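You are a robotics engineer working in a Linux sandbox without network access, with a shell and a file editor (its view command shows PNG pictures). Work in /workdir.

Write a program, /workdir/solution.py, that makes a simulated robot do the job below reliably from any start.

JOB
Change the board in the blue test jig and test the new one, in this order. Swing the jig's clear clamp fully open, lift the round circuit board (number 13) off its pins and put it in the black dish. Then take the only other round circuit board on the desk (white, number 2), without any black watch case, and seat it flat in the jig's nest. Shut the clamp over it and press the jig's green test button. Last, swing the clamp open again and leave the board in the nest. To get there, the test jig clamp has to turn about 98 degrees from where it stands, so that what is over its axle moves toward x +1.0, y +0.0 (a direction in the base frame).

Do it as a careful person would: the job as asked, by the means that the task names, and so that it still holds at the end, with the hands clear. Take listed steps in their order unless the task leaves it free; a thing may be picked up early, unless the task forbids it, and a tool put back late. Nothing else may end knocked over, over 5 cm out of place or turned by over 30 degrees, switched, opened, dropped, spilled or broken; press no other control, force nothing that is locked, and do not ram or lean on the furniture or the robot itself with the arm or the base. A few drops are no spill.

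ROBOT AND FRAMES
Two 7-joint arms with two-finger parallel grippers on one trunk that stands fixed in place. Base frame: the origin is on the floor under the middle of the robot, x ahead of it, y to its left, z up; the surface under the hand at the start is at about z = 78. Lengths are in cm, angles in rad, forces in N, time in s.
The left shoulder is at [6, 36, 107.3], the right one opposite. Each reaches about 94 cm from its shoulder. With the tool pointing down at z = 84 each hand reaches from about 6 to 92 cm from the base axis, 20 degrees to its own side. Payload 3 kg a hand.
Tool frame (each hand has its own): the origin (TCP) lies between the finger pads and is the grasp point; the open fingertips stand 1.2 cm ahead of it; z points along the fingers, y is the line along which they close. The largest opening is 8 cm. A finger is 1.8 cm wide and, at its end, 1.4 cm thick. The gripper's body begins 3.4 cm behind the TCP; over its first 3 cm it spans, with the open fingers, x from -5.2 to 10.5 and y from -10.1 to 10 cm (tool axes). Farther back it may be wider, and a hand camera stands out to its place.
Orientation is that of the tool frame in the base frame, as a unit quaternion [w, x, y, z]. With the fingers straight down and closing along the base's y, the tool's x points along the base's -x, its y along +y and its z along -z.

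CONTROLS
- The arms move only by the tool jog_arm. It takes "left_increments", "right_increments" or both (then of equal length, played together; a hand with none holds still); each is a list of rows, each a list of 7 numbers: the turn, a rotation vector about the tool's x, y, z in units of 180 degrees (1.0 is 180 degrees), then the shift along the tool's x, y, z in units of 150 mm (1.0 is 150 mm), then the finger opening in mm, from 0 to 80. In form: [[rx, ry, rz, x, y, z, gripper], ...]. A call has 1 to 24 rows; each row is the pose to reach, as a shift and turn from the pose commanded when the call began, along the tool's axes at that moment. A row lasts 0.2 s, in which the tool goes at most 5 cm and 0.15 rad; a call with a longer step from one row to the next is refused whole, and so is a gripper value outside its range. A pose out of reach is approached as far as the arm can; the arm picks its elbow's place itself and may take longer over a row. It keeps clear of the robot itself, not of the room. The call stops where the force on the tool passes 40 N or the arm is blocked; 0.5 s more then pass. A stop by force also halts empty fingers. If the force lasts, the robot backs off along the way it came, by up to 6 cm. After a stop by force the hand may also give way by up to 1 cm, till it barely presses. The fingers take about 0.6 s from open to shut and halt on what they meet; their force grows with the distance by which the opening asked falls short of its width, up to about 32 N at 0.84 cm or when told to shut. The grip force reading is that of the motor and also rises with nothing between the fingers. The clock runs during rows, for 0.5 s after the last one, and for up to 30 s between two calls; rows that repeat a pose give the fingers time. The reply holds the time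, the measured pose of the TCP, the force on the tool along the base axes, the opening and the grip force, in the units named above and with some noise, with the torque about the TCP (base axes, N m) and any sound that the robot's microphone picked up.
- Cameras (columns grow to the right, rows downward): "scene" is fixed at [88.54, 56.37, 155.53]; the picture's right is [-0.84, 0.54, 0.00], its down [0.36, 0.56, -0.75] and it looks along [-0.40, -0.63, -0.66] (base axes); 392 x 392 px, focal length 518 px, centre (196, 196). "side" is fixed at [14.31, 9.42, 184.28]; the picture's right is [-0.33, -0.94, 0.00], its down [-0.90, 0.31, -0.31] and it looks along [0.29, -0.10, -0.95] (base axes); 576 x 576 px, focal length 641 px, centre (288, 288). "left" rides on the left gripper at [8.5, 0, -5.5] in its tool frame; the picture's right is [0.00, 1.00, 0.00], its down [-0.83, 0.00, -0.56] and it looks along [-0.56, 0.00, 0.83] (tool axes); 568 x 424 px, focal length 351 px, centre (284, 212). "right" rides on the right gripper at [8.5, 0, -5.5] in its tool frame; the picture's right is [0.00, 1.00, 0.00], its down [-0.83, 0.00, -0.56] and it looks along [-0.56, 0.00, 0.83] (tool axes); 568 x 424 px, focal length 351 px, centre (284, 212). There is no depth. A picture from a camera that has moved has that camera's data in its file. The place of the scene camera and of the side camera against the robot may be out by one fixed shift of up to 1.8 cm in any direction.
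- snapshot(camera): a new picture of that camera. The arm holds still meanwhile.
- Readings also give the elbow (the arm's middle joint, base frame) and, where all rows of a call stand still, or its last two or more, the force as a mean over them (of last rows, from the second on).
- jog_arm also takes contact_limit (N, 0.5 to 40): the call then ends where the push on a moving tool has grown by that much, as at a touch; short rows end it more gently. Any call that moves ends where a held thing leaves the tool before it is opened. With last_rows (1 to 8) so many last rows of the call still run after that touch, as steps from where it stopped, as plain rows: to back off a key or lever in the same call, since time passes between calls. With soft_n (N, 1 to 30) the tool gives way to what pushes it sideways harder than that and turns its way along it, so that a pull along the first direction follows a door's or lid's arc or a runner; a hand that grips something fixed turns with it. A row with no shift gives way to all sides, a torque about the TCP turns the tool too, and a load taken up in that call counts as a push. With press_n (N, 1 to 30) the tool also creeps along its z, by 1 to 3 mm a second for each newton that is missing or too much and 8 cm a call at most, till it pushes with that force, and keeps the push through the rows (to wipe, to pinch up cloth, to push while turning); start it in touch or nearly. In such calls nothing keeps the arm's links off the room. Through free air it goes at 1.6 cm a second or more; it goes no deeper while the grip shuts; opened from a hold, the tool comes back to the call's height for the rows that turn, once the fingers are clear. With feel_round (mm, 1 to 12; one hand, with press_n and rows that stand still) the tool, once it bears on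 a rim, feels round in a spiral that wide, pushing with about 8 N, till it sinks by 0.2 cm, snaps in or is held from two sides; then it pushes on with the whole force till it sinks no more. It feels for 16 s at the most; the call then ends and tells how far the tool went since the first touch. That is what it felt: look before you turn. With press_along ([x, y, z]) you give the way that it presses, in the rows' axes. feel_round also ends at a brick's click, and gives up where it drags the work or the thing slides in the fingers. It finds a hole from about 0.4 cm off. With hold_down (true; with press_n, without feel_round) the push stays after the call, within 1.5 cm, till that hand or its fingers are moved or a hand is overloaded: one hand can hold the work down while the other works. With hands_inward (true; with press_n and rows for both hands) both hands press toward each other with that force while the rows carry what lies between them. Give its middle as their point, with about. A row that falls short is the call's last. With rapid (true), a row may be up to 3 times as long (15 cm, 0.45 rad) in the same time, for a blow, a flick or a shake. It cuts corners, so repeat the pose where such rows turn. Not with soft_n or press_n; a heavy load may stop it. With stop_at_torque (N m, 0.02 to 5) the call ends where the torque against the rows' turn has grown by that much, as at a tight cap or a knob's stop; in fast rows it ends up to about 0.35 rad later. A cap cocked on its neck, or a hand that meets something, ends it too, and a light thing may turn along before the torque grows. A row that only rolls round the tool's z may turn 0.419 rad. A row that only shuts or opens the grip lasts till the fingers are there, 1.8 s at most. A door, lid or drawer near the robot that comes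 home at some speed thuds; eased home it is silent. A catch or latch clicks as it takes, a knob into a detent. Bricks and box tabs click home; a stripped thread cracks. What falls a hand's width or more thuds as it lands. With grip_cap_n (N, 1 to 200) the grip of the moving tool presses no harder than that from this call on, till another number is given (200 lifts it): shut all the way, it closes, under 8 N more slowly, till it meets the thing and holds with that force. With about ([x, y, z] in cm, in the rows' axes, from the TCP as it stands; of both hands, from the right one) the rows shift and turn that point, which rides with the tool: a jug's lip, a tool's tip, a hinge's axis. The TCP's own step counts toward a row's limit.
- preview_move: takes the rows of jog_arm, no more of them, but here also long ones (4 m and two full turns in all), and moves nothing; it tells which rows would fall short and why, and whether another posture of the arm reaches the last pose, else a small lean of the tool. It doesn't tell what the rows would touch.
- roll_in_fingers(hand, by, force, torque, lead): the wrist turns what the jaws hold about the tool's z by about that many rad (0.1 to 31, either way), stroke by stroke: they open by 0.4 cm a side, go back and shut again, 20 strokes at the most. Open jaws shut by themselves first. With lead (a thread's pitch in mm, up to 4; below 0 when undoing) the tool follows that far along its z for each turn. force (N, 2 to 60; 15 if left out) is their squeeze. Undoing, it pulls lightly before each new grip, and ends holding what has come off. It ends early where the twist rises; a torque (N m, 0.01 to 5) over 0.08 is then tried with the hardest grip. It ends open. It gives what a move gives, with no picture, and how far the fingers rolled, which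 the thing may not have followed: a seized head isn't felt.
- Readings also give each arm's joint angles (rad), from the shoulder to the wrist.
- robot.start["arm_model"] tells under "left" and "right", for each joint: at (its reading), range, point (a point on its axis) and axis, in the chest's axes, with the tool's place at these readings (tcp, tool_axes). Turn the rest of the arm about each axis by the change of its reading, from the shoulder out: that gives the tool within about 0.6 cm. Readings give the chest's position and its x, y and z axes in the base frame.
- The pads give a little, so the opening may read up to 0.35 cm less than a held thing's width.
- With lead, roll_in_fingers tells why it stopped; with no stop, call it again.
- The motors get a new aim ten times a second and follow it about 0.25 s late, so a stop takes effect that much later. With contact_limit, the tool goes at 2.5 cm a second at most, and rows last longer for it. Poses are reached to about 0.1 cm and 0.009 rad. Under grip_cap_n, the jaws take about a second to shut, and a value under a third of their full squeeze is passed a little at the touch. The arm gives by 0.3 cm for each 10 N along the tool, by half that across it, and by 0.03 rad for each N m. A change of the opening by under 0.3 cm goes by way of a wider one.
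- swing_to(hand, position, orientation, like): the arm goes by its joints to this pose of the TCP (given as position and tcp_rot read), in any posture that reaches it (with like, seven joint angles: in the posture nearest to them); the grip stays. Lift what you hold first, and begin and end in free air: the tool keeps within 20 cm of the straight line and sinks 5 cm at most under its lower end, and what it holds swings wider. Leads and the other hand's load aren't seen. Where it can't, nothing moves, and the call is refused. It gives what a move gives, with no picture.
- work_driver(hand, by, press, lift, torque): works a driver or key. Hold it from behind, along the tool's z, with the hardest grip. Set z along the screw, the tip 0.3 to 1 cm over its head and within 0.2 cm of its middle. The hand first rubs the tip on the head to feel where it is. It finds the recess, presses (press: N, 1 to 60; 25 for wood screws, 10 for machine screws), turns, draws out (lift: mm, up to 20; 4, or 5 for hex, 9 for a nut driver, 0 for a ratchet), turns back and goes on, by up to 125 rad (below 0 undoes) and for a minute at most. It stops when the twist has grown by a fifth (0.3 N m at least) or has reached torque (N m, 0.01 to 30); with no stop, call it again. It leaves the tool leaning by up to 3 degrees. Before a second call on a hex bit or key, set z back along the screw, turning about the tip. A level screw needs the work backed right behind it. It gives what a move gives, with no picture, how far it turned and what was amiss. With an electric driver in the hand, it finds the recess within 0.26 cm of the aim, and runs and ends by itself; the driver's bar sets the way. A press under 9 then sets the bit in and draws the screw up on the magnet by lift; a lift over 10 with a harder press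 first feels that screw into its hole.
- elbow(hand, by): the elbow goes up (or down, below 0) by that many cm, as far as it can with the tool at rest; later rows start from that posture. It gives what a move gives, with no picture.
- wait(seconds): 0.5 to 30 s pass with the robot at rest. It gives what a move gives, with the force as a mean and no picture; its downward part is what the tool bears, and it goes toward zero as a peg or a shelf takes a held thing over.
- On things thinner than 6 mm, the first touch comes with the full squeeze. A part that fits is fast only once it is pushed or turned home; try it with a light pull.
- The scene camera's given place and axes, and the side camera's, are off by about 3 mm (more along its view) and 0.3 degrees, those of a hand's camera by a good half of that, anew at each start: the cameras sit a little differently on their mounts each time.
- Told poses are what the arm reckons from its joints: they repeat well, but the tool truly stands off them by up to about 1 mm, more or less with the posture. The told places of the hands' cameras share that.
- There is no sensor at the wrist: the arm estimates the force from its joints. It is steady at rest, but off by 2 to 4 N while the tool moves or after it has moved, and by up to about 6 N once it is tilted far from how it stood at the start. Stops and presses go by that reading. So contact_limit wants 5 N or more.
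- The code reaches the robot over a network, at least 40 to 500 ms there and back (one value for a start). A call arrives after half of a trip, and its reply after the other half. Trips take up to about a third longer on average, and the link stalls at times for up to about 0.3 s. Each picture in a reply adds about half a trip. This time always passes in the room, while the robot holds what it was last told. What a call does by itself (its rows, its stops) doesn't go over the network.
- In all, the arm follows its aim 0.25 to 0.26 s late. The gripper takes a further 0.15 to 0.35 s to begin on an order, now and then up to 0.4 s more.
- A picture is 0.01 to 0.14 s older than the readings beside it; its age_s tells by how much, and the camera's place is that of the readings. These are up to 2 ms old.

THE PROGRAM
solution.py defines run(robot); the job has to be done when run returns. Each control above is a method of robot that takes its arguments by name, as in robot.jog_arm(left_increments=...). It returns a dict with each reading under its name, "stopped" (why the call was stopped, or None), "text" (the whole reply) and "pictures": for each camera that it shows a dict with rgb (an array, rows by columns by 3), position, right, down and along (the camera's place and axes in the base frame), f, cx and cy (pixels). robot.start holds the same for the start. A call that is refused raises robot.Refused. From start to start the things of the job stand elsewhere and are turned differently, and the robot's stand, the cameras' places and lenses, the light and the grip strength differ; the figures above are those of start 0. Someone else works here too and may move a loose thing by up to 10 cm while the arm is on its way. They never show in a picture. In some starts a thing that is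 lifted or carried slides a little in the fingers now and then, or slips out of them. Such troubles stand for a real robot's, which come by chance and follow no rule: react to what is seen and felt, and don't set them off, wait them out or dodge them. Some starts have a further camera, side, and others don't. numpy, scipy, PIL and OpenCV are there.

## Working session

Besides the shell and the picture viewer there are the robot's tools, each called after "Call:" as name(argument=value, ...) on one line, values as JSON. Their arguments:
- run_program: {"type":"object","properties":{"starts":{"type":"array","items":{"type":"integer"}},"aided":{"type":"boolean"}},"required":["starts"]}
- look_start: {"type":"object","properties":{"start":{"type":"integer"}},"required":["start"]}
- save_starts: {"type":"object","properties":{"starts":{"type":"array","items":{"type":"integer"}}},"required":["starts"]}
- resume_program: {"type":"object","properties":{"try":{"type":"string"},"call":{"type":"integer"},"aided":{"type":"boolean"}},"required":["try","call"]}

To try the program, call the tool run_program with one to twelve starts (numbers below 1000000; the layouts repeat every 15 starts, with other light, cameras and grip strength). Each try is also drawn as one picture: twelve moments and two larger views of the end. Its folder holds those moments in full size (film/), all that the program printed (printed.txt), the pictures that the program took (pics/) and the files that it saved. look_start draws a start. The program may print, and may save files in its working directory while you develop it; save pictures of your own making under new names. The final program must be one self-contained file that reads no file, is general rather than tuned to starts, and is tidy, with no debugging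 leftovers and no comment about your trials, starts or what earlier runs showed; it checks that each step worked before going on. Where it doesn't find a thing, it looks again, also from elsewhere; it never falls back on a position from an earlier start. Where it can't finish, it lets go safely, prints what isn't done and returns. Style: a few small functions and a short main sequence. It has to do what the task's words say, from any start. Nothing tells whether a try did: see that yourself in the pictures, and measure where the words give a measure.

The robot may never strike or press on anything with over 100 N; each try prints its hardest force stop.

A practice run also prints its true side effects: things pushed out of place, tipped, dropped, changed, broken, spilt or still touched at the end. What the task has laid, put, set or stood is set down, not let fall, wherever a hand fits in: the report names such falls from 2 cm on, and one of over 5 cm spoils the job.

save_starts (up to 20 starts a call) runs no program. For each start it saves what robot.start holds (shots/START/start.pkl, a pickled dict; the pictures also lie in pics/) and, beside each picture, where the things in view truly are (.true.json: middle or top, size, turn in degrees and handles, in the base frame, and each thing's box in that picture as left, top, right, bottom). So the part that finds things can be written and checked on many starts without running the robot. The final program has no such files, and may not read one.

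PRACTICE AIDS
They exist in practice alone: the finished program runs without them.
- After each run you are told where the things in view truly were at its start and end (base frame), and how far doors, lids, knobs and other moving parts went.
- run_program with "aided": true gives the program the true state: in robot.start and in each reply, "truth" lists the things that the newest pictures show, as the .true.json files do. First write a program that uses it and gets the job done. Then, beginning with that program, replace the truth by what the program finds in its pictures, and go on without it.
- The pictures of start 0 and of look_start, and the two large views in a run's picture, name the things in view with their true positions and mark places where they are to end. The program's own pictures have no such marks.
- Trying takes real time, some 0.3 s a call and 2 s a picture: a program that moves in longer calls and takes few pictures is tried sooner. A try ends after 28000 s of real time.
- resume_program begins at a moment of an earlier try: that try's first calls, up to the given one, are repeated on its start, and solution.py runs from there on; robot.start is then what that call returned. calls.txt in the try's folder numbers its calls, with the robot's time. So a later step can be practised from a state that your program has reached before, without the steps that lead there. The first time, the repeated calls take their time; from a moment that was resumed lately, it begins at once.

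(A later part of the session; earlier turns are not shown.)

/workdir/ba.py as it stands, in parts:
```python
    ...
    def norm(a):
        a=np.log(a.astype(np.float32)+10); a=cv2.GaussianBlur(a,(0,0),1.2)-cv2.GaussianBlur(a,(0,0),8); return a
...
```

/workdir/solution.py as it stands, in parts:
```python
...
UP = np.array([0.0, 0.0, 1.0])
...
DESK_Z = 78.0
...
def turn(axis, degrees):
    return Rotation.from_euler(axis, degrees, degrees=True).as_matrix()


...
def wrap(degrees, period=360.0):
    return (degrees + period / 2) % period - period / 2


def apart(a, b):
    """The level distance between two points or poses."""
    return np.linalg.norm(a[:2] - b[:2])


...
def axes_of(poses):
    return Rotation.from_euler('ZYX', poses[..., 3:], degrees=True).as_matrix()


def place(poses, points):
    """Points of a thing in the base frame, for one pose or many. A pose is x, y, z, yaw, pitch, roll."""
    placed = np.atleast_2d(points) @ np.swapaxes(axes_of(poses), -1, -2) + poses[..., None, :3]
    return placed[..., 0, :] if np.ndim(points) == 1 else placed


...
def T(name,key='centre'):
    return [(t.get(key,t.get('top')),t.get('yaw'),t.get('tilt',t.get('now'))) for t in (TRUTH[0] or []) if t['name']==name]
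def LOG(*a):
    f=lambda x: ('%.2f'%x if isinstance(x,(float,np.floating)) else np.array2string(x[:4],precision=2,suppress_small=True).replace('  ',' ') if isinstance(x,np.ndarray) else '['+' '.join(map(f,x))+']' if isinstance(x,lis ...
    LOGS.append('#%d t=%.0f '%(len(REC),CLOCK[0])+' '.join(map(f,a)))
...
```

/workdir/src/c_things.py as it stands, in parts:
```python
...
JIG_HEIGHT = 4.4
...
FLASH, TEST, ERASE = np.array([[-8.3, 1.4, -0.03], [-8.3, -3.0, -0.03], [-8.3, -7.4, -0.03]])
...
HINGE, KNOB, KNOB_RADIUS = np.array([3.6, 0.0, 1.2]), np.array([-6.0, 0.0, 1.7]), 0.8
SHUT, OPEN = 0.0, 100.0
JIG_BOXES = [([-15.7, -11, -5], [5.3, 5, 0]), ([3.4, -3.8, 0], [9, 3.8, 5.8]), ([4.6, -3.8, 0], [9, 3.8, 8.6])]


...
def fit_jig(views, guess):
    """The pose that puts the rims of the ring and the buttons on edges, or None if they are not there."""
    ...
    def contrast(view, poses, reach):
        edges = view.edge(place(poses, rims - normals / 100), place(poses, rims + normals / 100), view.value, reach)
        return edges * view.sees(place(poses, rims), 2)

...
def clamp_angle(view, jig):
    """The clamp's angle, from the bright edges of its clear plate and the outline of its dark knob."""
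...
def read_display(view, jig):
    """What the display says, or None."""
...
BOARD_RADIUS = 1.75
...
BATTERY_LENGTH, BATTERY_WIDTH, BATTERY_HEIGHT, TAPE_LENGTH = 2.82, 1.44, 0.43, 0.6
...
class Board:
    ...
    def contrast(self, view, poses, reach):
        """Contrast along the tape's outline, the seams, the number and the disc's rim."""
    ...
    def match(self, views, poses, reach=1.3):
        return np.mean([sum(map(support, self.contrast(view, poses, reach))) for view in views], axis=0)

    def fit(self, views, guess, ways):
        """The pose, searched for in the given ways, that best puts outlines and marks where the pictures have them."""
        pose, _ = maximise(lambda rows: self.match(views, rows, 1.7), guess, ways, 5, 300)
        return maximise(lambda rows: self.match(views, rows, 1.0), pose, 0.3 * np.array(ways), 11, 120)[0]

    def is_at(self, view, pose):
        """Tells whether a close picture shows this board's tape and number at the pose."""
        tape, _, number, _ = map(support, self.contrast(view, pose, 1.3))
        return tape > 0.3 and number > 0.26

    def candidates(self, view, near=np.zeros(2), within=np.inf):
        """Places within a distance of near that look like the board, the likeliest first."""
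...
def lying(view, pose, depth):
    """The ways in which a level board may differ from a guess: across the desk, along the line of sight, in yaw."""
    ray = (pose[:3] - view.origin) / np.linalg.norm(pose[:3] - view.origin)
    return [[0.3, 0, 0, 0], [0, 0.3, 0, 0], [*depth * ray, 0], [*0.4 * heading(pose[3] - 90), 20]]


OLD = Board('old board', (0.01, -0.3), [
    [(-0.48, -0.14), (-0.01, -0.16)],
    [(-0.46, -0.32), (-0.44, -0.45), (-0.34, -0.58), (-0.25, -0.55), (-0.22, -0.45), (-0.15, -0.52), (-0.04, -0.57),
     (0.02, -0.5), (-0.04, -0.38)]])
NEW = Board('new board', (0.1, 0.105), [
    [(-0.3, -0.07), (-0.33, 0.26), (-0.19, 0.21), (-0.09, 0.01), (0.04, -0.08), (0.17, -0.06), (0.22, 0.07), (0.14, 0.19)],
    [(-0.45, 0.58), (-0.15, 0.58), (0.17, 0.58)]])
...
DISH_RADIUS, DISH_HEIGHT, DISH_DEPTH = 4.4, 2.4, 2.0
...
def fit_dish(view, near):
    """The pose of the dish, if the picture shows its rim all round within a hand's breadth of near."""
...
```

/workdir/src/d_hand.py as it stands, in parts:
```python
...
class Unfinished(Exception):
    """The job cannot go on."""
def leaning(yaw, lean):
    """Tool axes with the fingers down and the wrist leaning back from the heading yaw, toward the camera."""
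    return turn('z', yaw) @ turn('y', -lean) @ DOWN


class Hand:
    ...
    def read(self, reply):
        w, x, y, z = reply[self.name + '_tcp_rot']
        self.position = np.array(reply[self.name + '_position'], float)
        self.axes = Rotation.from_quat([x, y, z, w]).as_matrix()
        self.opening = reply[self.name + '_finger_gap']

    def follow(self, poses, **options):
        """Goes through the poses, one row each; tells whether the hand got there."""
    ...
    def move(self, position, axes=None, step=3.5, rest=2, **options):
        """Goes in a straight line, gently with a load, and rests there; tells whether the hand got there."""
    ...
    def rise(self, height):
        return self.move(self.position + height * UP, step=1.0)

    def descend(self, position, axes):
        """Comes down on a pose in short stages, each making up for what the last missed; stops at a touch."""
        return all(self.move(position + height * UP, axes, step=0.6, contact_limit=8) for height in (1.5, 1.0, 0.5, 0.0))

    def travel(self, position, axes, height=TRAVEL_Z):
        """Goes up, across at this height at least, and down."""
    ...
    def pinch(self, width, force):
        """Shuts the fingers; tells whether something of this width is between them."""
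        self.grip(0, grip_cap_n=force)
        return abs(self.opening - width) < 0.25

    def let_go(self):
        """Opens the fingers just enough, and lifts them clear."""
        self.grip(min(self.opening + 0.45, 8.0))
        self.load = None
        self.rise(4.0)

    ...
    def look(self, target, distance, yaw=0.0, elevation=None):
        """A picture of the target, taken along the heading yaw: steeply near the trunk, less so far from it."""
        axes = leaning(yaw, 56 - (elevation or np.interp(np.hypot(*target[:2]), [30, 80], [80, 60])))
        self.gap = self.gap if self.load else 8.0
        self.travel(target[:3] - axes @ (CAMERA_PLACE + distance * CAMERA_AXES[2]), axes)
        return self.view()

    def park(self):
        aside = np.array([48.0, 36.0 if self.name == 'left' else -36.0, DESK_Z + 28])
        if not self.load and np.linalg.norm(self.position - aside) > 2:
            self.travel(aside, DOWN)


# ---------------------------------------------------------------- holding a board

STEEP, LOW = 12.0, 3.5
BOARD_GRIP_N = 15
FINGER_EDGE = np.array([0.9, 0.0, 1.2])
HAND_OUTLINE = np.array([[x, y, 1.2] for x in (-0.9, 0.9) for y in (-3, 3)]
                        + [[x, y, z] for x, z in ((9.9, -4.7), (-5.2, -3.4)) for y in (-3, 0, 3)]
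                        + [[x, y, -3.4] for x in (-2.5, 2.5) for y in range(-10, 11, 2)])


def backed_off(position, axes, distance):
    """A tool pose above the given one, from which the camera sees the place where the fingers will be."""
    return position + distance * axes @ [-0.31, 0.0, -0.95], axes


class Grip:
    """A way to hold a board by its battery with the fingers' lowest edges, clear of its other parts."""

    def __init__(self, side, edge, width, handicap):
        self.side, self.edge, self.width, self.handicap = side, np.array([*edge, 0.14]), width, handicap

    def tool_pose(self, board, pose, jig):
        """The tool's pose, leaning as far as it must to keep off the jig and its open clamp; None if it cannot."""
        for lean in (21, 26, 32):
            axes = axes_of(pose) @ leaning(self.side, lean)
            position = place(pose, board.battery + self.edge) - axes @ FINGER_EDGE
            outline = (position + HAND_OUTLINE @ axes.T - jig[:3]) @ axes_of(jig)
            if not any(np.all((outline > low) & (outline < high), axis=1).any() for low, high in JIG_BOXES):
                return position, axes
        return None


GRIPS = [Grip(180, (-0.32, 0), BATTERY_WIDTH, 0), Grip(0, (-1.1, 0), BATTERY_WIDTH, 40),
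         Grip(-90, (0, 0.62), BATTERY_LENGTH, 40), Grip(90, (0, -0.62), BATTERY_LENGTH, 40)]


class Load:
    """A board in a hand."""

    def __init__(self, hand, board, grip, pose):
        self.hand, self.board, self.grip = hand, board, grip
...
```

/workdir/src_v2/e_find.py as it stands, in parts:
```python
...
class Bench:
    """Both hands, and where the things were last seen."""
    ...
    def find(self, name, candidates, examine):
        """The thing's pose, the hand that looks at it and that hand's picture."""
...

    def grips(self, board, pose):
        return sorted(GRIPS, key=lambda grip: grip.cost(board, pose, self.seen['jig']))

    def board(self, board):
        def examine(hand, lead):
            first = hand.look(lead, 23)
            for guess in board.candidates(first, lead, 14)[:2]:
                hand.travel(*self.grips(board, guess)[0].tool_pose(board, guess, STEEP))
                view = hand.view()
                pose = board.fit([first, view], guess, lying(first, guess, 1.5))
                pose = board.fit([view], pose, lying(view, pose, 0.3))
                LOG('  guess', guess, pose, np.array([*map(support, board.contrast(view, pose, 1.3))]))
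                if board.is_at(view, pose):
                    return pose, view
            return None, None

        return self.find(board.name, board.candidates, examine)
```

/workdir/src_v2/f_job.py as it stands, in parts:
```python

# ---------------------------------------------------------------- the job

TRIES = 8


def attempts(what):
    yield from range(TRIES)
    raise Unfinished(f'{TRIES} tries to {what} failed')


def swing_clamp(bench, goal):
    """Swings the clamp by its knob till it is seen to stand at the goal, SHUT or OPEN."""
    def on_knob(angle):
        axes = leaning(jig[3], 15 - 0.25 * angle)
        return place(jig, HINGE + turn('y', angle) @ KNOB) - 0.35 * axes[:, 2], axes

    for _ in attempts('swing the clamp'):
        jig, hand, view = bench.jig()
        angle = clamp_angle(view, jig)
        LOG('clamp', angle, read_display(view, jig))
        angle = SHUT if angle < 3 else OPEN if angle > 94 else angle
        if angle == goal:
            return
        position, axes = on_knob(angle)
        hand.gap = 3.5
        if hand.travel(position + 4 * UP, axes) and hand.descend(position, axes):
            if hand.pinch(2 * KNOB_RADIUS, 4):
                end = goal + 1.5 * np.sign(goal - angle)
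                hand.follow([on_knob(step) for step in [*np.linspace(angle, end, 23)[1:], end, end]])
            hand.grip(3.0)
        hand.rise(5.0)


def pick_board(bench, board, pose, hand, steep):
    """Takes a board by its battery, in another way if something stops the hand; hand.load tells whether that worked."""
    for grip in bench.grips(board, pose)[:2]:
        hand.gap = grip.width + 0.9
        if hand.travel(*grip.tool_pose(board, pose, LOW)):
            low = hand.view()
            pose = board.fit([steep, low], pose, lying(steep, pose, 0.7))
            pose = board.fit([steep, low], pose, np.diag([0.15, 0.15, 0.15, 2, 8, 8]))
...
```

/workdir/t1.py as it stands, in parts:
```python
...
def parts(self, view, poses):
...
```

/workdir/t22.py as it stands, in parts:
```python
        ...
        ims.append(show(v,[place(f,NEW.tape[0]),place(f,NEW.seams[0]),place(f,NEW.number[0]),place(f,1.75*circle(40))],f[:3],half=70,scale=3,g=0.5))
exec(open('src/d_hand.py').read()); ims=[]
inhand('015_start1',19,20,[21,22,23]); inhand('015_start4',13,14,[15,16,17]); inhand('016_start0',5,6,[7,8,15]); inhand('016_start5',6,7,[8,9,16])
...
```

```bash
cd /workdir && python3 - <<'E'
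s=open('src/d_hand.py').read()
a=s.index("# ---------------------------------------------------------------- holding a board")
s=s[:a]+'''# ---------------------------------------------------------------- holding a board

STEEP, LOW = 12.0, 3.5
BOARD_GRIP_N = 15
FINGER_EDGE = np.array([0.9, 0.0, 1.2])
HAND_OUTLINE = np.array([[x, y, 1.2] for x in (-0.9, 0.9) for y in (-3, 3)]
                        + [[x, y, z] for x, z in ((9.9, -4.7), (-5.2, -3.4)) for y in (-3, 0, 3)]
                        + [[x, y, -3.4] for x in (-2.5, 2.5) for y in range(-10, 11, 2)])


def above(position, axes, distance):
    """A tool pose backed off from the given one, so that the camera sees the place where the fingers will be."""
    return position + distance * axes @ [-0.31, 0.0, -0.95], axes


class Grip:
    """A way to hold a board by its battery with the fingers' lowest edges, clear of its other parts."""

    def __init__(self, side, edge, width, handicap, lean):
        self.side, self.edge, self.width, self.handicap, self.lean = side, np.array([*edge, 0.14]), width, handicap, lean

    def tool_pose(self, board, pose):
        axes = axes_of(pose) @ leaning(self.side, self.lean)
        return place(pose, board.battery + self.edge) - axes @ FINGER_EDGE, axes

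    def clashes(self, board, pose, jig):
        """Tells whether a part of the hand would meet the jig or its open clamp."""
        position, axes = self.tool_pose(board, pose)
        outline = (position + HAND_OUTLINE @ axes.T - jig[:3]) @ axes_of(jig)
        return any(np.all((outline > low) & (outline < high), axis=1).any() for low, high in JIG_BOXES)


def grips(board, pose, jig):
    """For each side of the battery that can be reached, the most upright grip; the handiest comes first."""
    found = []
    for way in ((180, (-0.32, 0), BATTERY_WIDTH, 0), (0, (-1.1, 0), BATTERY_WIDTH, 40),
                (-90, (0, 0.62), BATTERY_LENGTH, 40), (90, (0, -0.62), BATTERY_LENGTH, 40)):
        found += [grip for grip in (Grip(*way, lean) for lean in (21, 26, 32)) if not grip.clashes(board, pose, jig)][:1]
    return sorted(found, key=lambda grip: abs(wrap(pose[3] + grip.side - jig[3])) + grip.handicap)


class Load:
    """A board in a hand."""

    def __init__(self, hand, board, grip, pose):
        self.hand, self.board, self.grip = hand, board, grip
        self.taken_at = hand.position, hand.axes
        self.keep(pose)

    def keep(self, pose):
        self.offset, self.axes = (pose[:3] - self.hand.position) @ self.hand.axes, self.hand.axes.T @ axes_of(pose)

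    def pose(self):
        angles = Rotation.from_matrix(self.hand.axes @ self.axes).as_euler('ZYX', degrees=True)
        return np.append(self.hand.position + self.hand.axes @ self.offset, angles)

    def refit(self, view):
        """Follows what the board has shifted in the fingers, as far as the hand's picture can tell."""
        pose, across = self.pose(), self.hand.axes[:, 1]
        fitted = self.board.fit([view], pose, [[*0.15 * across, 0], [0, 0, 0.25, 0], [0, 0, 0, 3]])
        LOG('refit', (fitted - pose)[:3] @ axes_of(pose), fitted[3] - pose[3], np.array([*map(support, self.board.contrast(view, fitted, 1.3))]))
        if self.board.is_at(view, fitted):
            self.keep(fitted)

    def level_at(self, target, yaw):
        """The tool's pose that holds the board level at the target, with the hand on the heading yaw."""
        axes = turn('z', yaw - self.grip.side) @ self.axes.T
        return target - axes @ self.offset, axes

    def carry(self, position, axes):
        return self.hand.travel(position, axes, DESK_Z + JIG_HEIGHT + 5)

    def put_back(self):
        if self.carry(*above(*self.taken_at, STEEP)):
            self.hand.descend(*self.taken_at)
        self.hand.let_go()
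'''
open('src/d_hand.py','w').write(s)

s=open('src/e_find.py').read()
a=s.index("    def grips(self, board, pose):")
s=s[:a]+'''    def board(self, board):
        def examine(hand, lead):
            first = hand.look(lead, 23)
            for guess in board.candidates(first, lead, 14)[:2]:
                for grip in grips(board, guess, self.seen['jig'])[:1]:
                    hand.travel(*above(*grip.tool_pose(board, guess), STEEP))
                view = hand.view()
                pose = board.fit([first, view], guess, lying(first, guess, 1.5))
                pose = board.fit([view], pose, lying(view, pose, 0.3))
                LOG('  guess', guess, pose, np.array([*map(support, board.contrast(view, pose, 1.3))]))
                if board.is_at(view, pose):
                    return pose, view
            return None, None

        return self.find(board.name, board.candidates, examine)
'''
open('src/e_find.py','w').write(s)

open('src/f_job.py','w').write('''

# ---------------------------------------------------------------- the job

TRIES = 8


def attempts(what):
    yield from range(TRIES)
    raise Unfinished(f'{TRIES} tries to {what} failed')


def swing_clamp(bench, goal):
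    """Swings the clamp by its knob till it is seen to stand at the goal, SHUT or OPEN; gives what the display says then."""
    def on_knob(angle):
        axes = leaning(jig[3], 15 - 0.25 * angle)
        return place(jig, HINGE + turn('y', angle) @ KNOB) - 0.35 * axes[:, 2], axes

    for _ in attempts('swing the clamp'):
        jig, hand, view = bench.jig()
        angle = clamp_angle(view, jig)
        LOG('clamp', angle, read_display(view, jig))
        angle = SHUT if angle < 3 else OPEN if angle > 94 else angle
        if angle == goal:
            return read_display(view, jig)
        position, axes = on_knob(angle)
        hand.gap = 3.5
        if hand.travel(position + 4 * UP, axes) and hand.descend(position, axes):
            if hand.pinch(2 * KNOB_RADIUS, 4):
                end = goal + 1.5 * np.sign(goal - angle)
                hand.follow([on_knob(step) for step in [*np.linspace(angle, end, 23)[1:], end, end]])
            hand.grip(3.0)
        hand.rise(5.0)


def pick_board(bench, board, pose, hand, steep):
    """Takes a board by its battery, from another side if something stops the hand; hand.load tells whether that worked."""
    for grip in grips(board, pose, bench.seen['jig']):
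        hand.gap = grip.width + 0.9
        if not hand.travel(*above(*grip.tool_pose(board, pose), LOW)):
            continue
        low = hand.view()
        pose = board.fit([steep, low], pose, lying(steep, pose, 0.7))
        pose = board.fit([steep, low], pose, np.diag([0.15, 0.15, 0.15, 2, 8, 8]))
        LOG('pick', grip.side, grip.lean, pose, pose[4:], np.array([*map(support, board.contrast(low, pose, 1.3))]))
        if board.match([low], pose) < 1.25:
            return
        position, axes = grip.tool_pose(board, pose)
        hand.descend(position, axes)
        arrived = np.linalg.norm(hand.position - position) < 0.25
        if arrived and hand.pinch(grip.width, BOARD_GRIP_N):
            hand.load = Load(hand, board, grip, pose)
        else:
            hand.grip(grip.width + 0.9)
        LOG('grip', arrived, bool(hand.load), hand.opening, hand.position - position)
        hand.rise(LOW)
        if arrived:
            return


def lay_in_dish(bench, hand):
    """Lowers the held board into the dish as far as the fingers fit."""
    load, expected = hand.load, bench.seen['dish']
    if not load.carry(*above(*load.level_at(expected[:3], 0), 5.5)):
        return
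    dish = fit_dish(hand.view(), expected)
    LOG('dish', dish)
    if dish is None:
        bench.dish()
    elif apart(dish, expected) > 1.5:
        bench.seen['dish'] = dish
    elif hand.move(*load.level_at(dish[:3] + UP, 0)):
        hand.move(*load.level_at(dish[:3] - 0.85 * UP, 0), step=0.2, contact_limit=6)
        hand.let_go()


def lay_in_nest(bench, hand):
    """Measures the ring and the held board with the same camera, and lowers the one into the other."""
    load, jig, views = hand.load, bench.seen['jig'], []
    yaw = jig[3]
    for distance in (STEEP, LOW):
        if not load.carry(*above(*load.level_at(jig[:3], yaw), distance)):
            return
        views.append(hand.view())
        jig = fit_jig(views, jig)
        if jig is None:
            bench.jig()
            return
    load.refit(views[-1])
    hand.descend(*load.level_at(jig[:3] + turn('z', yaw) @ SEAT, yaw))
    LOG('nest', hand.name, jig, load.pose() - jig)
    if load.pose()[2] < jig[2] + 0.7:
        hand.let_go()


def transfer(bench, board, found, lay):
    """Picks the board up where it was found and lays it down; notes where it left the fingers."""
    pick_board(bench, board, *found)
    hand = found[1]
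    load = hand.load
    for _ in attempts(f'lay the {board.name} down'):
        if hand.load and not hand.pinch(load.grip.width, BOARD_GRIP_N):
            hand.load = None
        if not hand.load:
            return
        lay(bench, hand)
        bench.seen[board.name] = load.pose()


def open_clamp(bench):
    return swing_clamp(bench, OPEN)


def move_old_board(bench):
    bench.seen[OLD.name] = bench.seen['jig']
    for _ in attempts('put the old board in the dish'):
        dish = bench.dish()[0]
        found = bench.board(OLD)
        if apart(found[0], dish) < DISH_RADIUS - BOARD_RADIUS:
            return
        transfer(bench, OLD, found, lay_in_dish)


def seat_new_board(bench):
    """The jig says LID OPEN in place of NO BOARD only when a board lies flat on its pins."""
    for _ in attempts('seat the new board'):
        transfer(bench, NEW, bench.board(NEW), lay_in_nest)
        if apart(bench.seen[NEW.name], bench.seen['jig']) < 3:
            jig, _, view = bench.jig()
            LOG('check', read_display(view, jig), T('circuit board')[-1:], NEW.fit([view], np.append(jig[:3] + 0.1 * UP, bench.seen[NEW.name][3:]), [0.3, 0.3, 0, 5]) - jig)
            if read_display(view, jig) == 'LID OPEN':
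                return


def clamp_new_board(bench):
    """The jig says READY only when its clamp is shut on a board."""
    for _ in attempts('shut the clamp on the new board'):
        if swing_clamp(bench, SHUT) == 'READY':
            return
        open_clamp(bench)
        seat_new_board(bench)


def press_test(bench):
    for attempt in attempts('press the test button'):
        jig, hand, view = bench.jig()
        words = read_display(view, jig)
        LOG('test', words)
        if words in ('TEST 2', 'PASS', 'FAIL'):
            bench.robot.wait(seconds=5)
            return
        if words == 'READY':
            position, axes = place(jig, TEST) + FINGER_EDGE[2] * UP, leaning(jig[3], 0)
            hand.gap = 0
            if hand.travel(position + 4 * UP, axes) and hand.descend(position + 0.4 * UP, axes):
                hand.move(position - min(0.22 + 0.08 * attempt, 0.5) * UP, step=0.25, rest=1, contact_limit=15)
            hand.rise(3.0)


def release_new_board(bench):
    if open_clamp(bench) != 'LID OPEN':
        seat_new_board(bench)


STEPS = [('open the clamp', open_clamp),
         ('put the old board in the dish', move_old_board),
         ('seat the new board', seat_new_board),
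         ('shut the clamp', clamp_new_board),
         ('press the test button', press_test),
         ('open the clamp again', release_new_board)]


def run(robot):
    bench = Bench(robot)
    for done, (_, step) in enumerate(STEPS):
        try:
            step(bench)
        except (Unfinished, robot.Refused) as trouble:
            print(f'Stopped: {trouble}. Not done:', '; '.join(name for name, _ in STEPS[done:]))
            break
    for hand in bench.hands:
        if hand.load:
            hand.load.put_back()
        hand.park()
''')
s=open('src/c_things.py').read()
s=s.replace("SHUT, OPEN = 0.0, 100.0\n","SHUT, OPEN = 0.0, 100.0\nSEAT = np.array([-0.04, 0.0, 0.05])\n")
open('src/c_things.py','w').write(s)
E
cat > b.sh <<'E'
#!/bin/bash
cd /workdir; if [ "$1" = final ]; then cat src/[a-y]_*.py | grep -v '^ *LOG(' > solution.py; else cat src/[a-z]_*.py > solution.py; fi; python3 -m py_compile solution.py && wc -l solution.py
E
./b.sh
```

```text
884 solution.py
```

Call:
run_program(starts=[3,5,6,7], aided=true)

```text
start 3: the program ran to its end; ended at 446 s after 260 calls; force stops 1, the hardest at 40 N; side effects: none; picture: runs/023_start3/film.png
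truly, at the start (base frame, cm): test jig clamp middle [66.7, 16.5, 83.7], turned to 0.0 degrees (shut 0.0, open 100.0); circuit board middle [66.7, 16.5, 82.5], turned -90.0 degrees; parts dish middle [40.5, 25.8, 79.2], turned -58.0 degrees; circuit board middle [74.6, -15.7, 79.5], turned -90.0 degrees; test jig nest top [66.7, 16.5, 82.0], turned -90.0 degrees; test jig test button middle [58.4, 13.5, 82.1], slid to -0.0 (shut 0.0, open 0.2); wristwatch middle [67.1, -15.2, 80.2], turned -90.0 degrees; build list middle [56.0, -25.7, 78.0], its own corners [[51.8, -14.5, 78.0], [48.9, -35.3, 78.0], [60.3, -36.9, 78.0], [63.2, -16.1, 78.0]], 100% lying open; first part of the stud strap middle [68.2, -11.7, 79.6], turned to -0.3 degrees (shut -40.0, open 40.0); first part of the holed strap middle [69.4, -17.8, 79.6], turned to 0.3 degrees (shut -40.0, open 40.0); second part of the stud strap middle [70.2, -10.5, 79.1], turned to -0.1 degrees (shut -40.0, open 40.0); test jig erase button middle [58.4, 9.1, 82.1], slid to -0.0 (shut 0.0, open 0.2); charger power switch middle [53.7, 44.9, 81.7], slid to 0.0 (shut 0.0, open 1.2); charger middle [56.5, 36.5, 79.7], turned -90.0 degrees; test jig flash button middle [58.4, 17.9, 82.1], slid to -0.0 (shut 0.0, open 0.2); test jig power switch middle [54.5, 12.9, 82.7], slid to 1.2 (shut 0.0, open 1.2)
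truly, at the end (base frame, cm): test jig clamp middle [71.0, 16.9, 87.1], turned to 100.0 degrees (shut 0.0, open 100.0); circuit board middle [40.1, 25.9, 78.8], turned -91.0 degrees; parts dish middle [40.4, 25.9, 79.2], turned -58.0 degrees; circuit board middle [66.6, 16.8, 82.5], turned -41.0 degrees; test jig nest top [66.6, 16.8, 82.0], turned -89.0 degrees; test jig test button middle [58.4, 13.6, 82.1], slid to -0.0 (shut 0.0, open 0.2); charger power switch middle [53.7, 44.9, 81.7], slid to 0.0 (shut 0.0, open 1.2); charger middle [56.5, 36.5, 79.7], turned -90.0 degrees; top gift box lid middle [73.2, -44.5, 94.5], turned to -0.0 degrees (shut 0.0, open 150.0); top gift box middle [73.4, -44.6, 91.8], turned -96.0 degrees; build list middle [56.0, -25.7, 78.0], its own corners [[51.8, -14.5, 78.0], [48.9, -35.3, 78.0], [60.3, -36.9, 78.0], [63.2, -16.1, 78.0]], 100% lying open; test jig flash button middle [58.3, 18.0, 82.1], slid to -0.0 (shut 0.0, open 0.2); test jig power switch middle [54.5, 12.9, 82.7], slid to 1.2 (shut 0.0, open 1.2); middle gift box middle [73.8, -44.1, 86.3], turned -94.0 degrees; twin-tip probe middle [68.0, 39.9, 78.6], turned -90.0 degrees; bottom gift box lid middle [73.1, -43.9, 83.4], turned to -0.0 degrees (shut 0.0, open 150.0)
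truly, parts that move: test jig clamp turns from 0 (shut) to 100 (open) degrees: 0 at the start, 0 to 100 on the way, 100 at the end; test jig test button slides from 0 (shut) to 2 (open) mm: -0 at the start, -0 to 2 on the way, -0 at the end; first part of the stud strap turns from -40 (shut) to 40 (open) degrees: -0.3 at the start, -0.3 to -0.3 on the way, -0.3 at the end; first part of the holed strap turns from -40 (shut) to 40 (open) degrees: 0.3 at the start, 0.3 to 0.3 on the way, 0.3 at the end; second part of the stud strap turns from -40 (shut) to 40 (open) degrees: -0.1 at the start, -0.1 to -0.1 on the way, -0.1 at the end; test jig erase button slides from 0 (shut) to 2 (open) mm: -0 at the start, -0 to -0 on the way, -0 at the end; charger power switch slides from 0 (shut) to 12 (open) mm: 0 at the start, 0 to 0 on the way, 0 at the end; test jig flash button slides from 0 (shut) to 2 (open) mm: -0 at the start, -0 to -0 on the way, -0 at the end

start 5: the program ran to its end; ended at 314 s after 167 calls; force stops 0; side effects: none; picture: runs/023_start5/film.png
truly, at the start (base frame, cm): test jig clamp middle [66.7, 16.5, 83.7], turned to 0.0 degrees (shut 0.0, open 100.0); circuit board middle [66.7, 16.5, 82.5], turned -90.0 degrees; parts dish middle [32.1, -3.7, 79.2], turned 106.0 degrees; circuit board middle [74.6, -15.7, 79.5], turned -90.0 degrees; test jig nest top [66.7, 16.5, 82.0], turned -90.0 degrees; test jig test button middle [58.4, 13.5, 82.1], slid to -0.0 (shut 0.0, open 0.2); test jig erase button middle [58.4, 9.1, 82.1], slid to -0.0 (shut 0.0, open 0.2); test jig power switch middle [54.5, 12.9, 82.7], slid to 1.2 (shut 0.0, open 1.2); charger middle [56.5, 36.5, 79.7], turned -90.0 degrees; charger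 power switch middle [53.7, 44.9, 81.7], slid to 0.0 (shut 0.0, open 1.2); wristwatch middle [67.1, -15.2, 80.2], turned -90.0 degrees; test jig flash button middle [58.4, 17.9, 82.1], slid to -0.0 (shut 0.0, open 0.2); first part of the stud strap middle [68.2, -11.7, 79.6], turned to -0.3 degrees (shut -40.0, open 40.0); build list middle [56.0, -25.7, 78.0], its own corners [[51.8, -14.5, 78.0], [48.9, -35.3, 78.0], [60.3, -36.9, 78.0], [63.2, -16.1, 78.0]], 100% lying open; second part of the stud strap middle [70.2, -10.5, 79.1], turned to -0.1 degrees (shut -40.0, open 40.0); first part of the holed strap middle [69.4, -17.8, 79.6], turned to 0.3 degrees (shut -40.0, open 40.0)
truly, at the end (base frame, cm): test jig clamp middle [71.0, 16.6, 87.1], turned to 99.9 degrees (shut 0.0, open 100.0); circuit board middle [31.7, -3.6, 78.8], turned -89.0 degrees; parts dish middle [32.1, -3.7, 79.2], turned 106.0 degrees; circuit board middle [66.7, 16.6, 82.5], turned -40.0 degrees; test jig nest top [66.7, 16.6, 82.0], turned -90.0 degrees; test jig test button middle [58.4, 13.6, 82.1], slid to -0.0 (shut 0.0, open 0.2); charger power switch middle [53.7, 44.9, 81.7], slid to 0.0 (shut 0.0, open 1.2); charger middle [56.5, 36.5, 79.7], turned -90.0 degrees; top gift box lid middle [73.2, -44.5, 94.5], turned to -0.0 degrees (shut 0.0, open 150.0); top gift box middle [73.4, -44.6, 91.8], turned -96.0 degrees; build list middle [56.0, -25.7, 78.0], its own corners [[51.8, -14.5, 78.0], [48.9, -35.3, 78.0], [60.3, -36.9, 78.0], [63.2, -16.1, 78.0]], 100% lying open; test jig flash button middle [58.4, 18.0, 82.1], slid to -0.0 (shut 0.0, open 0.2); middle gift box lid middle [73.6, -44.1, 89.0], turned to -0.0 degrees (shut 0.0, open 150.0); test jig power switch middle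 [54.5, 13.0, 82.7], slid to 1.2 (shut 0.0, open 1.2); middle gift box middle [73.8, -44.1, 86.3], turned -94.0 degrees; twin-tip probe middle [68.0, 39.9, 78.6], turned -90.0 degrees
truly, parts that move: test jig clamp turns from 0 (shut) to 100 (open) degrees: 0 at the start, 0 to 100 on the way, 99.9 at the end; test jig test button slides from 0 (shut) to 2 (open) mm: -0 at the start, -0 to 2 on the way, -0 at the end; test jig erase button slides from 0 (shut) to 2 (open) mm: -0 at the start, -0 to -0 on the way, -0 at the end; test jig power switch slides from 0 (shut) to 12 (open) mm: 12 at the start, 12 to 12 on the way, 12 at the end; charger power switch slides from 0 (shut) to 12 (open) mm: 0 at the start, 0 to 0 on the way, 0 at the end; test jig flash button slides from 0 (shut) to 2 (open) mm: -0 at the start, -0 to -0 on the way, -0 at the end; first part of the stud strap turns from -40 (shut) to 40 (open) degrees: -0.3 at the start, -0.3 to -0.3 on the way, -0.3 at the end; second part of the stud strap turns from -40 (shut) to 40 (open) degrees: -0.1 at the start, -0.1 to -0.1 on the way, -0.1 at the end

start 6: the program ran to its end; ended at 280 s after 162 calls; force stops 0; side effects: none; picture: runs/023_start6/film.png
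truly, at the start (base frame, cm): test jig clamp middle [66.7, 11.5, 83.7], turned to 0.0 degrees (shut 0.0, open 100.0); circuit board middle [66.7, 11.5, 82.5], turned -90.0 degrees; parts dish middle [28.3, 1.9, 79.2], turned -88.0 degrees; circuit board middle [74.6, -20.7, 79.5], turned -90.0 degrees; test jig nest top [66.7, 11.5, 82.0], turned -90.0 degrees; test jig test button middle [58.4, 8.5, 82.1], slid to -0.0 (shut 0.0, open 0.2); charger power switch middle [53.7, 39.9, 81.7], slid to 0.0 (shut 0.0, open 1.2); charger middle [56.5, 31.5, 79.7], turned -90.0 degrees; wristwatch middle [67.1, -20.2, 80.2], turned -90.0 degrees; first part of the stud strap middle [68.2, -16.7, 79.6], turned to -0.3 degrees (shut -40.0, open 40.0); build list middle [56.0, -30.7, 78.0], its own corners [[51.8, -19.5, 78.0], [48.9, -40.3, 78.0], [60.3, -41.9, 78.0], [63.2, -21.1, 78.0]], 100% lying open; test jig erase button middle [58.4, 4.1, 82.1], slid to -0.0 (shut 0.0, open 0.2); first part of the holed strap middle [69.4, -22.8, 79.6], turned to 0.3 degrees (shut -40.0, open 40.0); second part of the stud strap middle [70.2, -15.5, 79.1], turned to -0.1 degrees (shut -40.0, open 40.0); test jig power switch middle [54.5, 7.9, 82.7], slid to 1.2 (shut 0.0, open 1.2); second part of the holed strap middle [71.4, -21.8, 79.2], turned to 0.4 degrees (shut -40.0, open 40.0)
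truly, at the end (base frame, cm): test jig clamp middle [71.0, 11.7, 87.1], turned to 100.0 degrees (shut 0.0, open 100.0); circuit board middle [27.9, 2.1, 78.8], turned -90.0 degrees; parts dish middle [28.3, 2.1, 79.2], turned -88.0 degrees; circuit board middle [66.7, 11.6, 82.5], turned -40.0 degrees; test jig nest top [66.7, 11.6, 82.0], turned -90.0 degrees; test jig test button middle [58.4, 8.6, 82.1], slid to -0.0 (shut 0.0, open 0.2); charger power switch middle [53.7, 39.9, 81.7], slid to 0.0 (shut 0.0, open 1.2); charger middle [56.5, 31.5, 79.7], turned -90.0 degrees; build list middle [56.0, -30.7, 78.0], its own corners [[51.8, -19.5, 78.0], [48.9, -40.3, 78.0], [60.3, -41.9, 78.0], [63.2, -21.1, 78.0]], 100% lying open; top gift box lid middle [73.2, -49.5, 94.5], turned to -0.0 degrees (shut 0.0, open 150.0); top gift box middle [73.4, -49.6, 91.8], turned -96.0 degrees; middle gift box lid middle [73.6, -49.1, 89.0], turned to -0.0 degrees (shut 0.0, open 150.0); twin-tip probe middle [68.0, 34.9, 78.6], turned -90.0 degrees; test jig flash button middle [58.4, 13.0, 82.1], slid to -0.0 (shut 0.0, open 0.2); middle gift box middle [73.8, -49.1, 86.3], turned -94.0 degrees; wristwatch middle [67.1, -20.2, 80.2], turned -90.0 degrees
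truly, parts that move: test jig clamp turns from 0 (shut) to 100 (open) degrees: 0 at the start, 0 to 100 on the way, 100 at the end; test jig test button slides from 0 (shut) to 2 (open) mm: -0 at the start, -0 to 1.9 on the way, -0 at the end; charger power switch slides from 0 (shut) to 12 (open) mm: 0 at the start, 0 to 0 on the way, 0 at the end; first part of the stud strap turns from -40 (shut) to 40 (open) degrees: -0.3 at the start, -0.3 to -0.3 on the way, -0.3 at the end; test jig erase button slides from 0 (shut) to 2 (open) mm: -0 at the start, -0 to -0 on the way, -0 at the end; first part of the holed strap turns from -40 (shut) to 40 (open) degrees: 0.3 at the start, 0.3 to 0.3 on the way, 0.3 at the end; second part of the stud strap turns from -40 (shut) to 40 (open) degrees: -0.1 at the start, -0.1 to -0.1 on the way, -0.1 at the end; test jig power switch slides from 0 (shut) to 12 (open) mm: 12 at the start, 12 to 12 on the way, 12 at the end

start 7: the program ran to its end; ended at 395 s after 238 calls; force stops 0; side effects: none; picture: runs/023_start7/film.png
truly, at the start (base frame, cm): test jig clamp middle [66.7, 11.5, 83.7], turned to 0.0 degrees (shut 0.0, open 100.0); circuit board middle [66.7, 11.5, 82.5], turned -90.0 degrees; parts dish middle [42.0, 19.2, 79.2], turned 65.0 degrees; circuit board middle [74.6, -20.7, 79.5], turned -90.0 degrees; test jig nest top [66.7, 11.5, 82.0], turned -90.0 degrees; test jig test button middle [58.4, 8.5, 82.1], slid to -0.0 (shut 0.0, open 0.2); charger power switch middle [53.7, 39.9, 81.7], slid to 0.0 (shut 0.0, open 1.2); charger middle [56.5, 31.5, 79.7], turned -90.0 degrees; wristwatch middle [67.1, -20.2, 80.2], turned -90.0 degrees; first part of the stud strap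 middle [68.2, -16.7, 79.6], turned to -0.3 degrees (shut -40.0, open 40.0); test jig flash button middle [58.4, 12.9, 82.1], slid to -0.0 (shut 0.0, open 0.2); first part of the holed strap middle [69.4, -22.8, 79.6], turned to 0.3 degrees (shut -40.0, open 40.0); test jig power switch middle [54.5, 7.9, 82.7], slid to 1.2 (shut 0.0, open 1.2); second part of the stud strap middle [70.2, -15.5, 79.1], turned to -0.1 degrees (shut -40.0, open 40.0); second part of the holed strap middle [71.4, -21.8, 79.2], turned to 0.4 degrees (shut -40.0, open 40.0); build list middle [56.0, -30.7, 78.0], its own corners [[51.8, -19.5, 78.0], [48.9, -40.3, 78.0], [60.3, -41.9, 78.0], [63.2, -21.1, 78.0]], 100% lying open
truly, at the end (base frame, cm): test jig clamp middle [71.0, 11.8, 87.1], turned to 100.0 degrees (shut 0.0, open 100.0); circuit board middle [41.6, 19.2, 78.8], turned -91.0 degrees; parts dish middle [42.0, 19.2, 79.2], turned 65.0 degrees; circuit board middle [66.6, 11.7, 82.5], turned -41.0 degrees; test jig nest top [66.6, 11.7, 82.0], turned -89.0 degrees; test jig test button middle [58.4, 8.6, 82.1], slid to -0.0 (shut 0.0, open 0.2); charger power switch middle [53.7, 39.9, 81.7], slid to 0.0 (shut 0.0, open 1.2); charger middle [56.5, 31.5, 79.7], turned -90.0 degrees; build list middle [56.0, -30.7, 78.0], its own corners [[51.8, -19.5, 78.0], [48.9, -40.3, 78.0], [60.3, -41.9, 78.0], [63.2, -21.1, 78.0]], 100% lying open; top gift box lid middle [73.2, -49.5, 94.5], turned to -0.0 degrees (shut 0.0, open 150.0); top gift box middle [73.4, -49.6, 91.8], turned -96.0 degrees; middle gift box lid middle [73.6, -49.1, 89.0], turned to -0.0 degrees (shut 0.0, open 150.0); twin-tip probe middle [68.0, 34.9, 78.6], turned -90.0 degrees; test jig flash button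 middle [58.3, 13.0, 82.1], slid to -0.0 (shut 0.0, open 0.2); middle gift box middle [73.8, -49.1, 86.3], turned -94.0 degrees; wristwatch middle [67.1, -20.2, 80.2], turned -90.0 degrees
truly, parts that move: test jig clamp turns from 0 (shut) to 100 (open) degrees: 0 at the start, 0 to 100 on the way, 100 at the end; test jig test button slides from 0 (shut) to 2 (open) mm: -0 at the start, -0 to 2 on the way, -0 at the end; charger power switch slides from 0 (shut) to 12 (open) mm: 0 at the start, 0 to 0 on the way, 0 at the end; first part of the stud strap turns from -40 (shut) to 40 (open) degrees: -0.3 at the start, -0.3 to -0.3 on the way, -0.3 at the end; test jig flash button slides from 0 (shut) to 2 (open) mm: -0 at the start, -0 to -0 on the way, -0 at the end; first part of the holed strap turns from -40 (shut) to 40 (open) degrees: 0.3 at the start, 0.3 to 0.4 on the way, 0.4 at the end; test jig power switch slides from 0 (shut) to 12 (open) mm: 12 at the start, 12 to 12 on the way, 12 at the end; second part of the stud strap turns from -40 (shut) to 40 (open) degrees: -0.1 at the start, -0.1 to -0.1 on the way, -0.1 at the end
```

```bash
cd /workdir && for s in 3 5 6 7; do echo == $s; grep -vE "find jig|guess|refit" runs/023_start$s/log.txt | cut -c1-150 | head -40; done
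```

```text
== 3
#3 t=8 clamp -0.50 READY
#4 t=33 clamp 100.00 LID OPEN
#7 t=40 find dish [ 39.8  24.6  80.4 -180. ] [ 40.39  25.83  80.4 -180. ]
#9 t=49 find old board [66.68 16.5 82.37 -0.03] [66.77 16.44 82.25 89.74]
#10 t=52 pick -90 21 [66.64 16.45 82.43 89.25] [-0.02 1.59] [0.41 0.31 0.18 0.48]
#10 t=62 grip True True 2.81 [ 0.05 -0.02 -0.02]
#11 t=70 dish [ 39.97  25.86  80.4 -180. ]
#11 t=78   STOP stopped in row 1 (left hand): the force on the tool passed its limit at 40 N (the readings
#12 t=86 find dish [ 40.39  25.83  80.4 -180. ] [ 40.29  25.93  80.4 -180. ]
#14 t=92 find old board [39.99 25.84 83.61 89.71] [39.71 25.9 79.11 88.67]
#18 t=114 find new board [ 73.  -15.79 83.09 133.95] [ 74.48 -15.5  79.86 131.04]
#19 t=116 pick 180 21 [ 74.65 -15.65 79.49 130.77] [2.33 0.26] [0.48 0.43 0.53 0.69]
#19 t=126 grip True True 1.38 [ 0.06 -0.03 -0.06]
#21 t=147 nest right [66.77 16.52 82.38 -0.39] [ -0.07  0.   0.11 180.09]
#22 t=160 check NO BOARD [([66.7, 16.4, 82.5], -40.0, 0)] [ -0.02 -0.07  0.1 180.47]
#24 t=168 find new board [ 66.74 16.53 86.4 179.7 ] [ 66.71 16.42 82.47 181.1 ]
#25 t=170 pick 180 21 [ 66.71 16.43 82.48 180.96] [ 0.18 -0.04] [0.46 0.62 0.53 0.45]
#25 t=180 grip True True 1.38 [0.01 0.01 0.04]
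#27 t=195 nest left [66.72 16.48 82.36 -0.37] [ -0.03 -0.   0.05 180.25]
#28 t=200 check NO BOARD [([66.7, 16.5, 82.5], -42.0, 0)] [ -0.03  0.02  0.1 178.91]
#30 t=209 find new board [ 66.69 16.51 86.41 179.88] [ 66.64 16.49 82.5 179.1 ]
#31 t=211 pick 180 21 [ 66.69 16.5  82.42 179.2 ] [ 0.86 -1.04] [0.43 0.56 0.5 0.44]
#31 t=221 grip True True 1.38 [-0.05 -0.04 0.04]
#33 t=235 nest left [66.75 16.46 82.32 4.82] [ -0.03  -0.   0.08 -184.77]
#34 t=242 check NO BOARD [([66.7, 16.4, 82.5], -41.0, 0)] [ 0.01 -0.07  0.1 179.89]
#36 t=251 find new board [ 66.7  16.46 86.36 179.94] [ 66.58 16.41 82.57 180.77]
#37 t=253 pick 180 21 [ 66.58 16.41 82.57 180.26] [-0.22 0.53] [0.49 0.63 0.53 0.49]
#37 t=263 grip True True 1.38 [-0.01 0.02 -0.05]
#39 t=277 nest left [66.73 16.48 82.34 -0.88] [ -0.06  -0.04  0.16 -178.8 ]
#40 t=286 check NO BOARD [([66.8, 16.5, 82.5], -41.0, 0)] [  0.03  -0.02  0.1 -179.49]
#42 t=294 find new board [ 66.66  16.42  86.31 -179.68] [ 66.66 16.46 82.59 180.6 ]
#43 t=296 pick 180 21 [ 66.74 16.5  82.45 180.14] [ 1.39 -0.51] [0.48 0.54 0.54 0.47]
#43 t=306 grip True True 1.38 [-0.02 0.  0.04]
#45 t=321 nest left [66.75 16.48 82.31 5.02] [ -0.04  0.   0.07 174.87]
#46 t=326 check NO BOARD [([66.8, 16.5, 82.5], -41.0, 0)] [  0.03  0.   0.1 -179.79]
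#48 t=334 find new board [ 66.73  16.55  86.36 -179.99] [ 66.61  16.49  82.59 -179.85]
#49 t=337 pick 180 21 [ 66.69  16.49  82.46 -179.56] [ 1.13 -0.42] [0.49 0.54 0.48 0.52]
#49 t=347 grip True True 1.38 [ 0.07 0.04 -0.03]
#51 t=361 nest left [66.71 16.49 82.37 -2.8 ] [ -0.01 -0.04  0.08 182.7 ]
#52 t=367 check LID OPEN [([66.7, 16.5, 82.5], -42.0, 0)] [ -0.  -0.01  0.1 178.25]
== 5
#3 t=8 clamp -1.00 READY
#4 t=36 clamp 100.00 LID OPEN
#7 t=43 find dish [ 32.6  -3.4  80.4 -180. ] [ 32.03  -3.61  80.4 -180. ]
#9 t=55 find old board [66.68 16.55 82.35 -0.11] [66.76 16.58 82.37 88.81]
#10 t=58 pick -90 21 [66.74 16.59 82.39 88.85] [-0.07 -0.1 ] [0.44 0.32 0.36 0.54]
#10 t=70 grip True True 2.81 [-0.  -0.01 0.01]
#11 t=81 dish [ 31.72  -3.58  80.4 -180. ]
#12 t=99 find dish [ 32.03  -3.61  80.4 -180. ] [ 31.96  -3.68  80.4 -180. ]
#14 t=106 find old board [31.73 -3.55 83.55 89.95] [31.36 -3.6 79.19 89.85]
#18 t=131 find new board [31.38 -3.84 78.3 68.69] None
#20 t=143 find new board [ 75.3 -13.96 82.21 132.62] [ 74.44 -15.45 79.86 131.48]
#21 t=145 pick 180 21 [ 74.59 -15.59 79.53 131.27] [0.31 0.44] [0.52 0.44 0.52 0.62]
#21 t=156 grip True True 1.38 [-0.01 0.02 0.03]
#23 t=176 nest right [66.76 16.52 82.41 -1.13] [  0.03  0.   0.26 -178.78]
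#24 t=189 check NO BOARD [([66.8, 16.5, 82.7], -40.0, 5)] [  0.16  0.05  0.1 -179.33]
#26 t=198 find new board [ 66.69  16.52  86.45 -179.91] [ 66.7  16.59  82.75 -178.51]
#27 t=200 pick 180 21 [ 66.77  16.57  82.65 -179.09] [2.96 6.61] [0.47 0.65 0.59 0.64]
#27 t=211 grip True True 1.40 [-0.1  0.04 0.05]
#29 t=226 nest left [66.73 16.58 82.32 4.91] [ -0.02 -0.06  0.07 175.02]
#30 t=232 check LID OPEN [([66.7, 16.5, 82.5], -40.0, 0)] [ -0.03 -0.03  0.1 181.16]
#31 t=234 clamp 101.00 LID OPEN
#31 t=254    heard: click
#32 t=260 clamp -0.50 READY
#33 t=262 test READY
#33 t=272    heard: click
#34 t=276 test TEST 2
#35 t=283 clamp -1.00 FAIL
#36 t=311 clamp 99.50 LID OPEN
== 6
#3 t=7 clamp 0.00 READY
#4 t=32 clamp 101.00 LID OPEN
#7 t=40 find dish [ 28.6  1.4  80.4 -180. ] [ 28.19  1.91  80.4 -180. ]
#9 t=43 find old board [66.68 11.53 82.33 -0.02] [66.77 11.53 82.22 89.94]
#10 t=49 pick -90 21 [66.68 11.53 82.42 89.56] [ 0.25 -0.43] [0.48 0.04 0.39 0.51]
#10 t=58 grip True True 2.82 [0.  0.  0.01]
#11 t=69 dish None
#12 t=73 find dish [ 28.19  1.91  80.4 -180. ] [ 28.19  1.93  80.4 -180. ]
#13 t=78 dish [ 27.84  2.06  80.4 -180. ]
#14 t=91 find dish [ 28.19  1.93  80.4 -180. ] [ 28.15  2.07  80.4 -180. ]
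#16 t=98 find old board [27.86 2.1 83.54 89.83] [27.68 2.16 79.07 87.72]
#20 t=120 find new board [ 73.43 -19.34 82.66 132.92] [ 74.54 -20.55 79.68 130.92]
#21 t=122 pick 180 21 [ 74.62 -20.65 79.49 130.67] [0.47 0.3 ] [0.5 0.62 0.6 0.7 ]
#21 t=132 grip True True 1.40 [0.01 0.03 0. ]
#23 t=150 nest right [66.78 11.55 82.33 -0.11] [ -0.01  0.   0.13 179.97]
#24 t=163 check NO BOARD [([66.8, 11.6, 82.5], -40.0, 2)] [ 0.08  0.06  0.1 181.09]
#26 t=171 find new board [ 66.81 11.54 86.36 179.73] [ 66.62  11.63  82.77 -178.54]
#27 t=172 pick 180 21 [ 66.78  11.64  82.59 -178.15] [ 5.34 -3.52] [0.59 0.67 0.59 0.64]
#27 t=182 grip True True 1.40 [ 0.03 -0.03 -0.01]
#29 t=196 nest left [66.75 11.57 82.4 -0.59] [ -0.02  -0.02  0.1 -179.37]
#30 t=202 check LID OPEN [([66.7, 11.5, 82.5], -40.0, 0)] [ -0.01  0.   0.1 180.88]
#31 t=203 clamp 101.00 LID OPEN
#31 t=223    heard: click
#32 t=229 clamp -0.50 READY
#33 t=230 test READY
#33 t=239    heard: click
#34 t=242 test TEST 2
#35 t=249 clamp 0.00 FAIL
#36 t=276 clamp 100.00 LID OPEN
== 7
#3 t=8 clamp -1.00 READY
#4 t=33 clamp 100.50 LID OPEN
#7 t=40 find dish [ 43.  19.8  80.4 -180. ] [ 41.94  19.22  80.4 -180. ]
#9 t=42 find old board [66.68 11.51 82.35 0.14] [66.74 11.49 82.24 90.56]
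#10 t=49 pick -90 21 [66.61 11.5 82.52 90.91] [-2.61 0.05] [0.45 0.17 0.48 0.52]
#10 t=60 grip True True 2.82 [ 0.01 -0.01 -0.03]
#11 t=68 dish [ 41.64  19.24  80.4 -180. ]
#12 t=81 find dish [ 41.94  19.22  80.4 -180. ] [ 41.79  19.23  80.4 -180. ]
#14 t=86 find old board [41.59 19.27 83.52 90.09] [41.45 19.19 79.  90.49]
#18 t=107 find new board [43.79 18.62 83.02 77.41] None
#20 t=120 find new board [ 76.54 -14.5  82.74 133.59] [ 74.47 -20.51 79.86 130.47]
#21 t=122 pick 180 21 [ 74.63 -20.7  79.49 130.46] [2.69 0.15] [0.47 0.45 0.45 0.68]
#21 t=132 grip True True 1.39 [-0.  0.02 0.02]
#23 t=151   STOP stopped in row 3 (right hand): the force on the tool changed by as much as was asked; the 
#23 t=151 nest right [66.71 11.51 82.4 -0.3 ] [ -0.05  -0.01  0.1 -179.47]
#24 t=164 check NO BOARD [([66.7, 11.5, 82.5], -40.0, 0)] [ -0.06  0.01  0.1 -179.35]
#26 t=170 find new board [ 66.66  11.51  86.52 -179.77] [ 66.64 11.5  82.49 182.03]
#27 t=172 pick 180 21 [ 66.62 11.53 82.5 181.9 ] [-0.81 -0.97] [0.46 0.74 0.66 0.52]
#27 t=183 grip True True 1.39 [-0.04 -0.07 0.04]
#29 t=197   STOP stopped in row 3 (left hand): the force on the tool changed by as much as was asked; the c
#29 t=197 nest left [66.76 11.51 82.32 -0.36] [  0.04  0.03  0.21 -179.53]
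#30 t=202 check NO BOARD [([66.8, 11.5, 82.5], -41.0, 2)] [  0.08  0.02  0.1 -180.22]
#32 t=210 find new board [ 66.8  11.52  86.52 -179.88] [ 66.64  11.53  82.68 -179.59]
#33 t=212 pick 180 21 [ 66.74  11.55  82.59 -179.95] [ 4.29 -3.89] [0.53 0.76 0.71 0.66]
#33 t=222 grip True True 1.39 [ 0.03 0.02 -0.02]
#35 t=236 nest left [66.74 11.51 82.35 0.06] [ -0.03  -0.07  0.27 -180.04]
#36 t=242 check NO BOARD [([66.8, 11.6, 82.5], -41.0, 2)] [  0.06  0.07  0.1 -180.17]
#38 t=250 find new board [ 66.66  11.51  86.38 -179.98] [ 66.64 11.6  82.62 180.15]
#39 t=252 pick 180 21 [ 66.67 11.61 82.59 180.4 ] [ 1.64 -2.49] [0.52 0.74 0.67 0.56]
#39 t=261 grip True True 1.39 [-0.04 0.01 -0.04]
#41 t=275   STOP stopped in row 3 (left hand): the force on the tool changed by as much as was asked; the c
#41 t=275 nest left [66.7 11.51 82.39 7.17] [ -0.03  -0.04  0.22 -186.94]
#42 t=280 check NO BOARD [([66.8, 11.5, 82.7], -41.0, 4)] [  0.11  -0.02  0.1 -180.41]
#44 t=287 find new board [ 66.62  11.5  86.56 -179.77] [ 66.64 11.47 82.72 180.55]
#45 t=289 pick 180 21 [ 66.69 11.45 82.67 180.21] [3.07 4.73] [0.53 0.78 0.75 0.66]
#45 t=299 grip True True 1.39 [-0.01 0.01 0.06]
#47 t=313 nest left [66.71 11.52 82.4 -5.63] [ -0.04  -0.02  0.12 -174.1 ]
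#48 t=319 check LID OPEN [([66.7, 11.5, 82.5], -42.0, 0)] [  0.01  0.02  0.1 -180.75]
#49 t=320 clamp 99.00 LID OPEN
#49 t=339    heard: click
```

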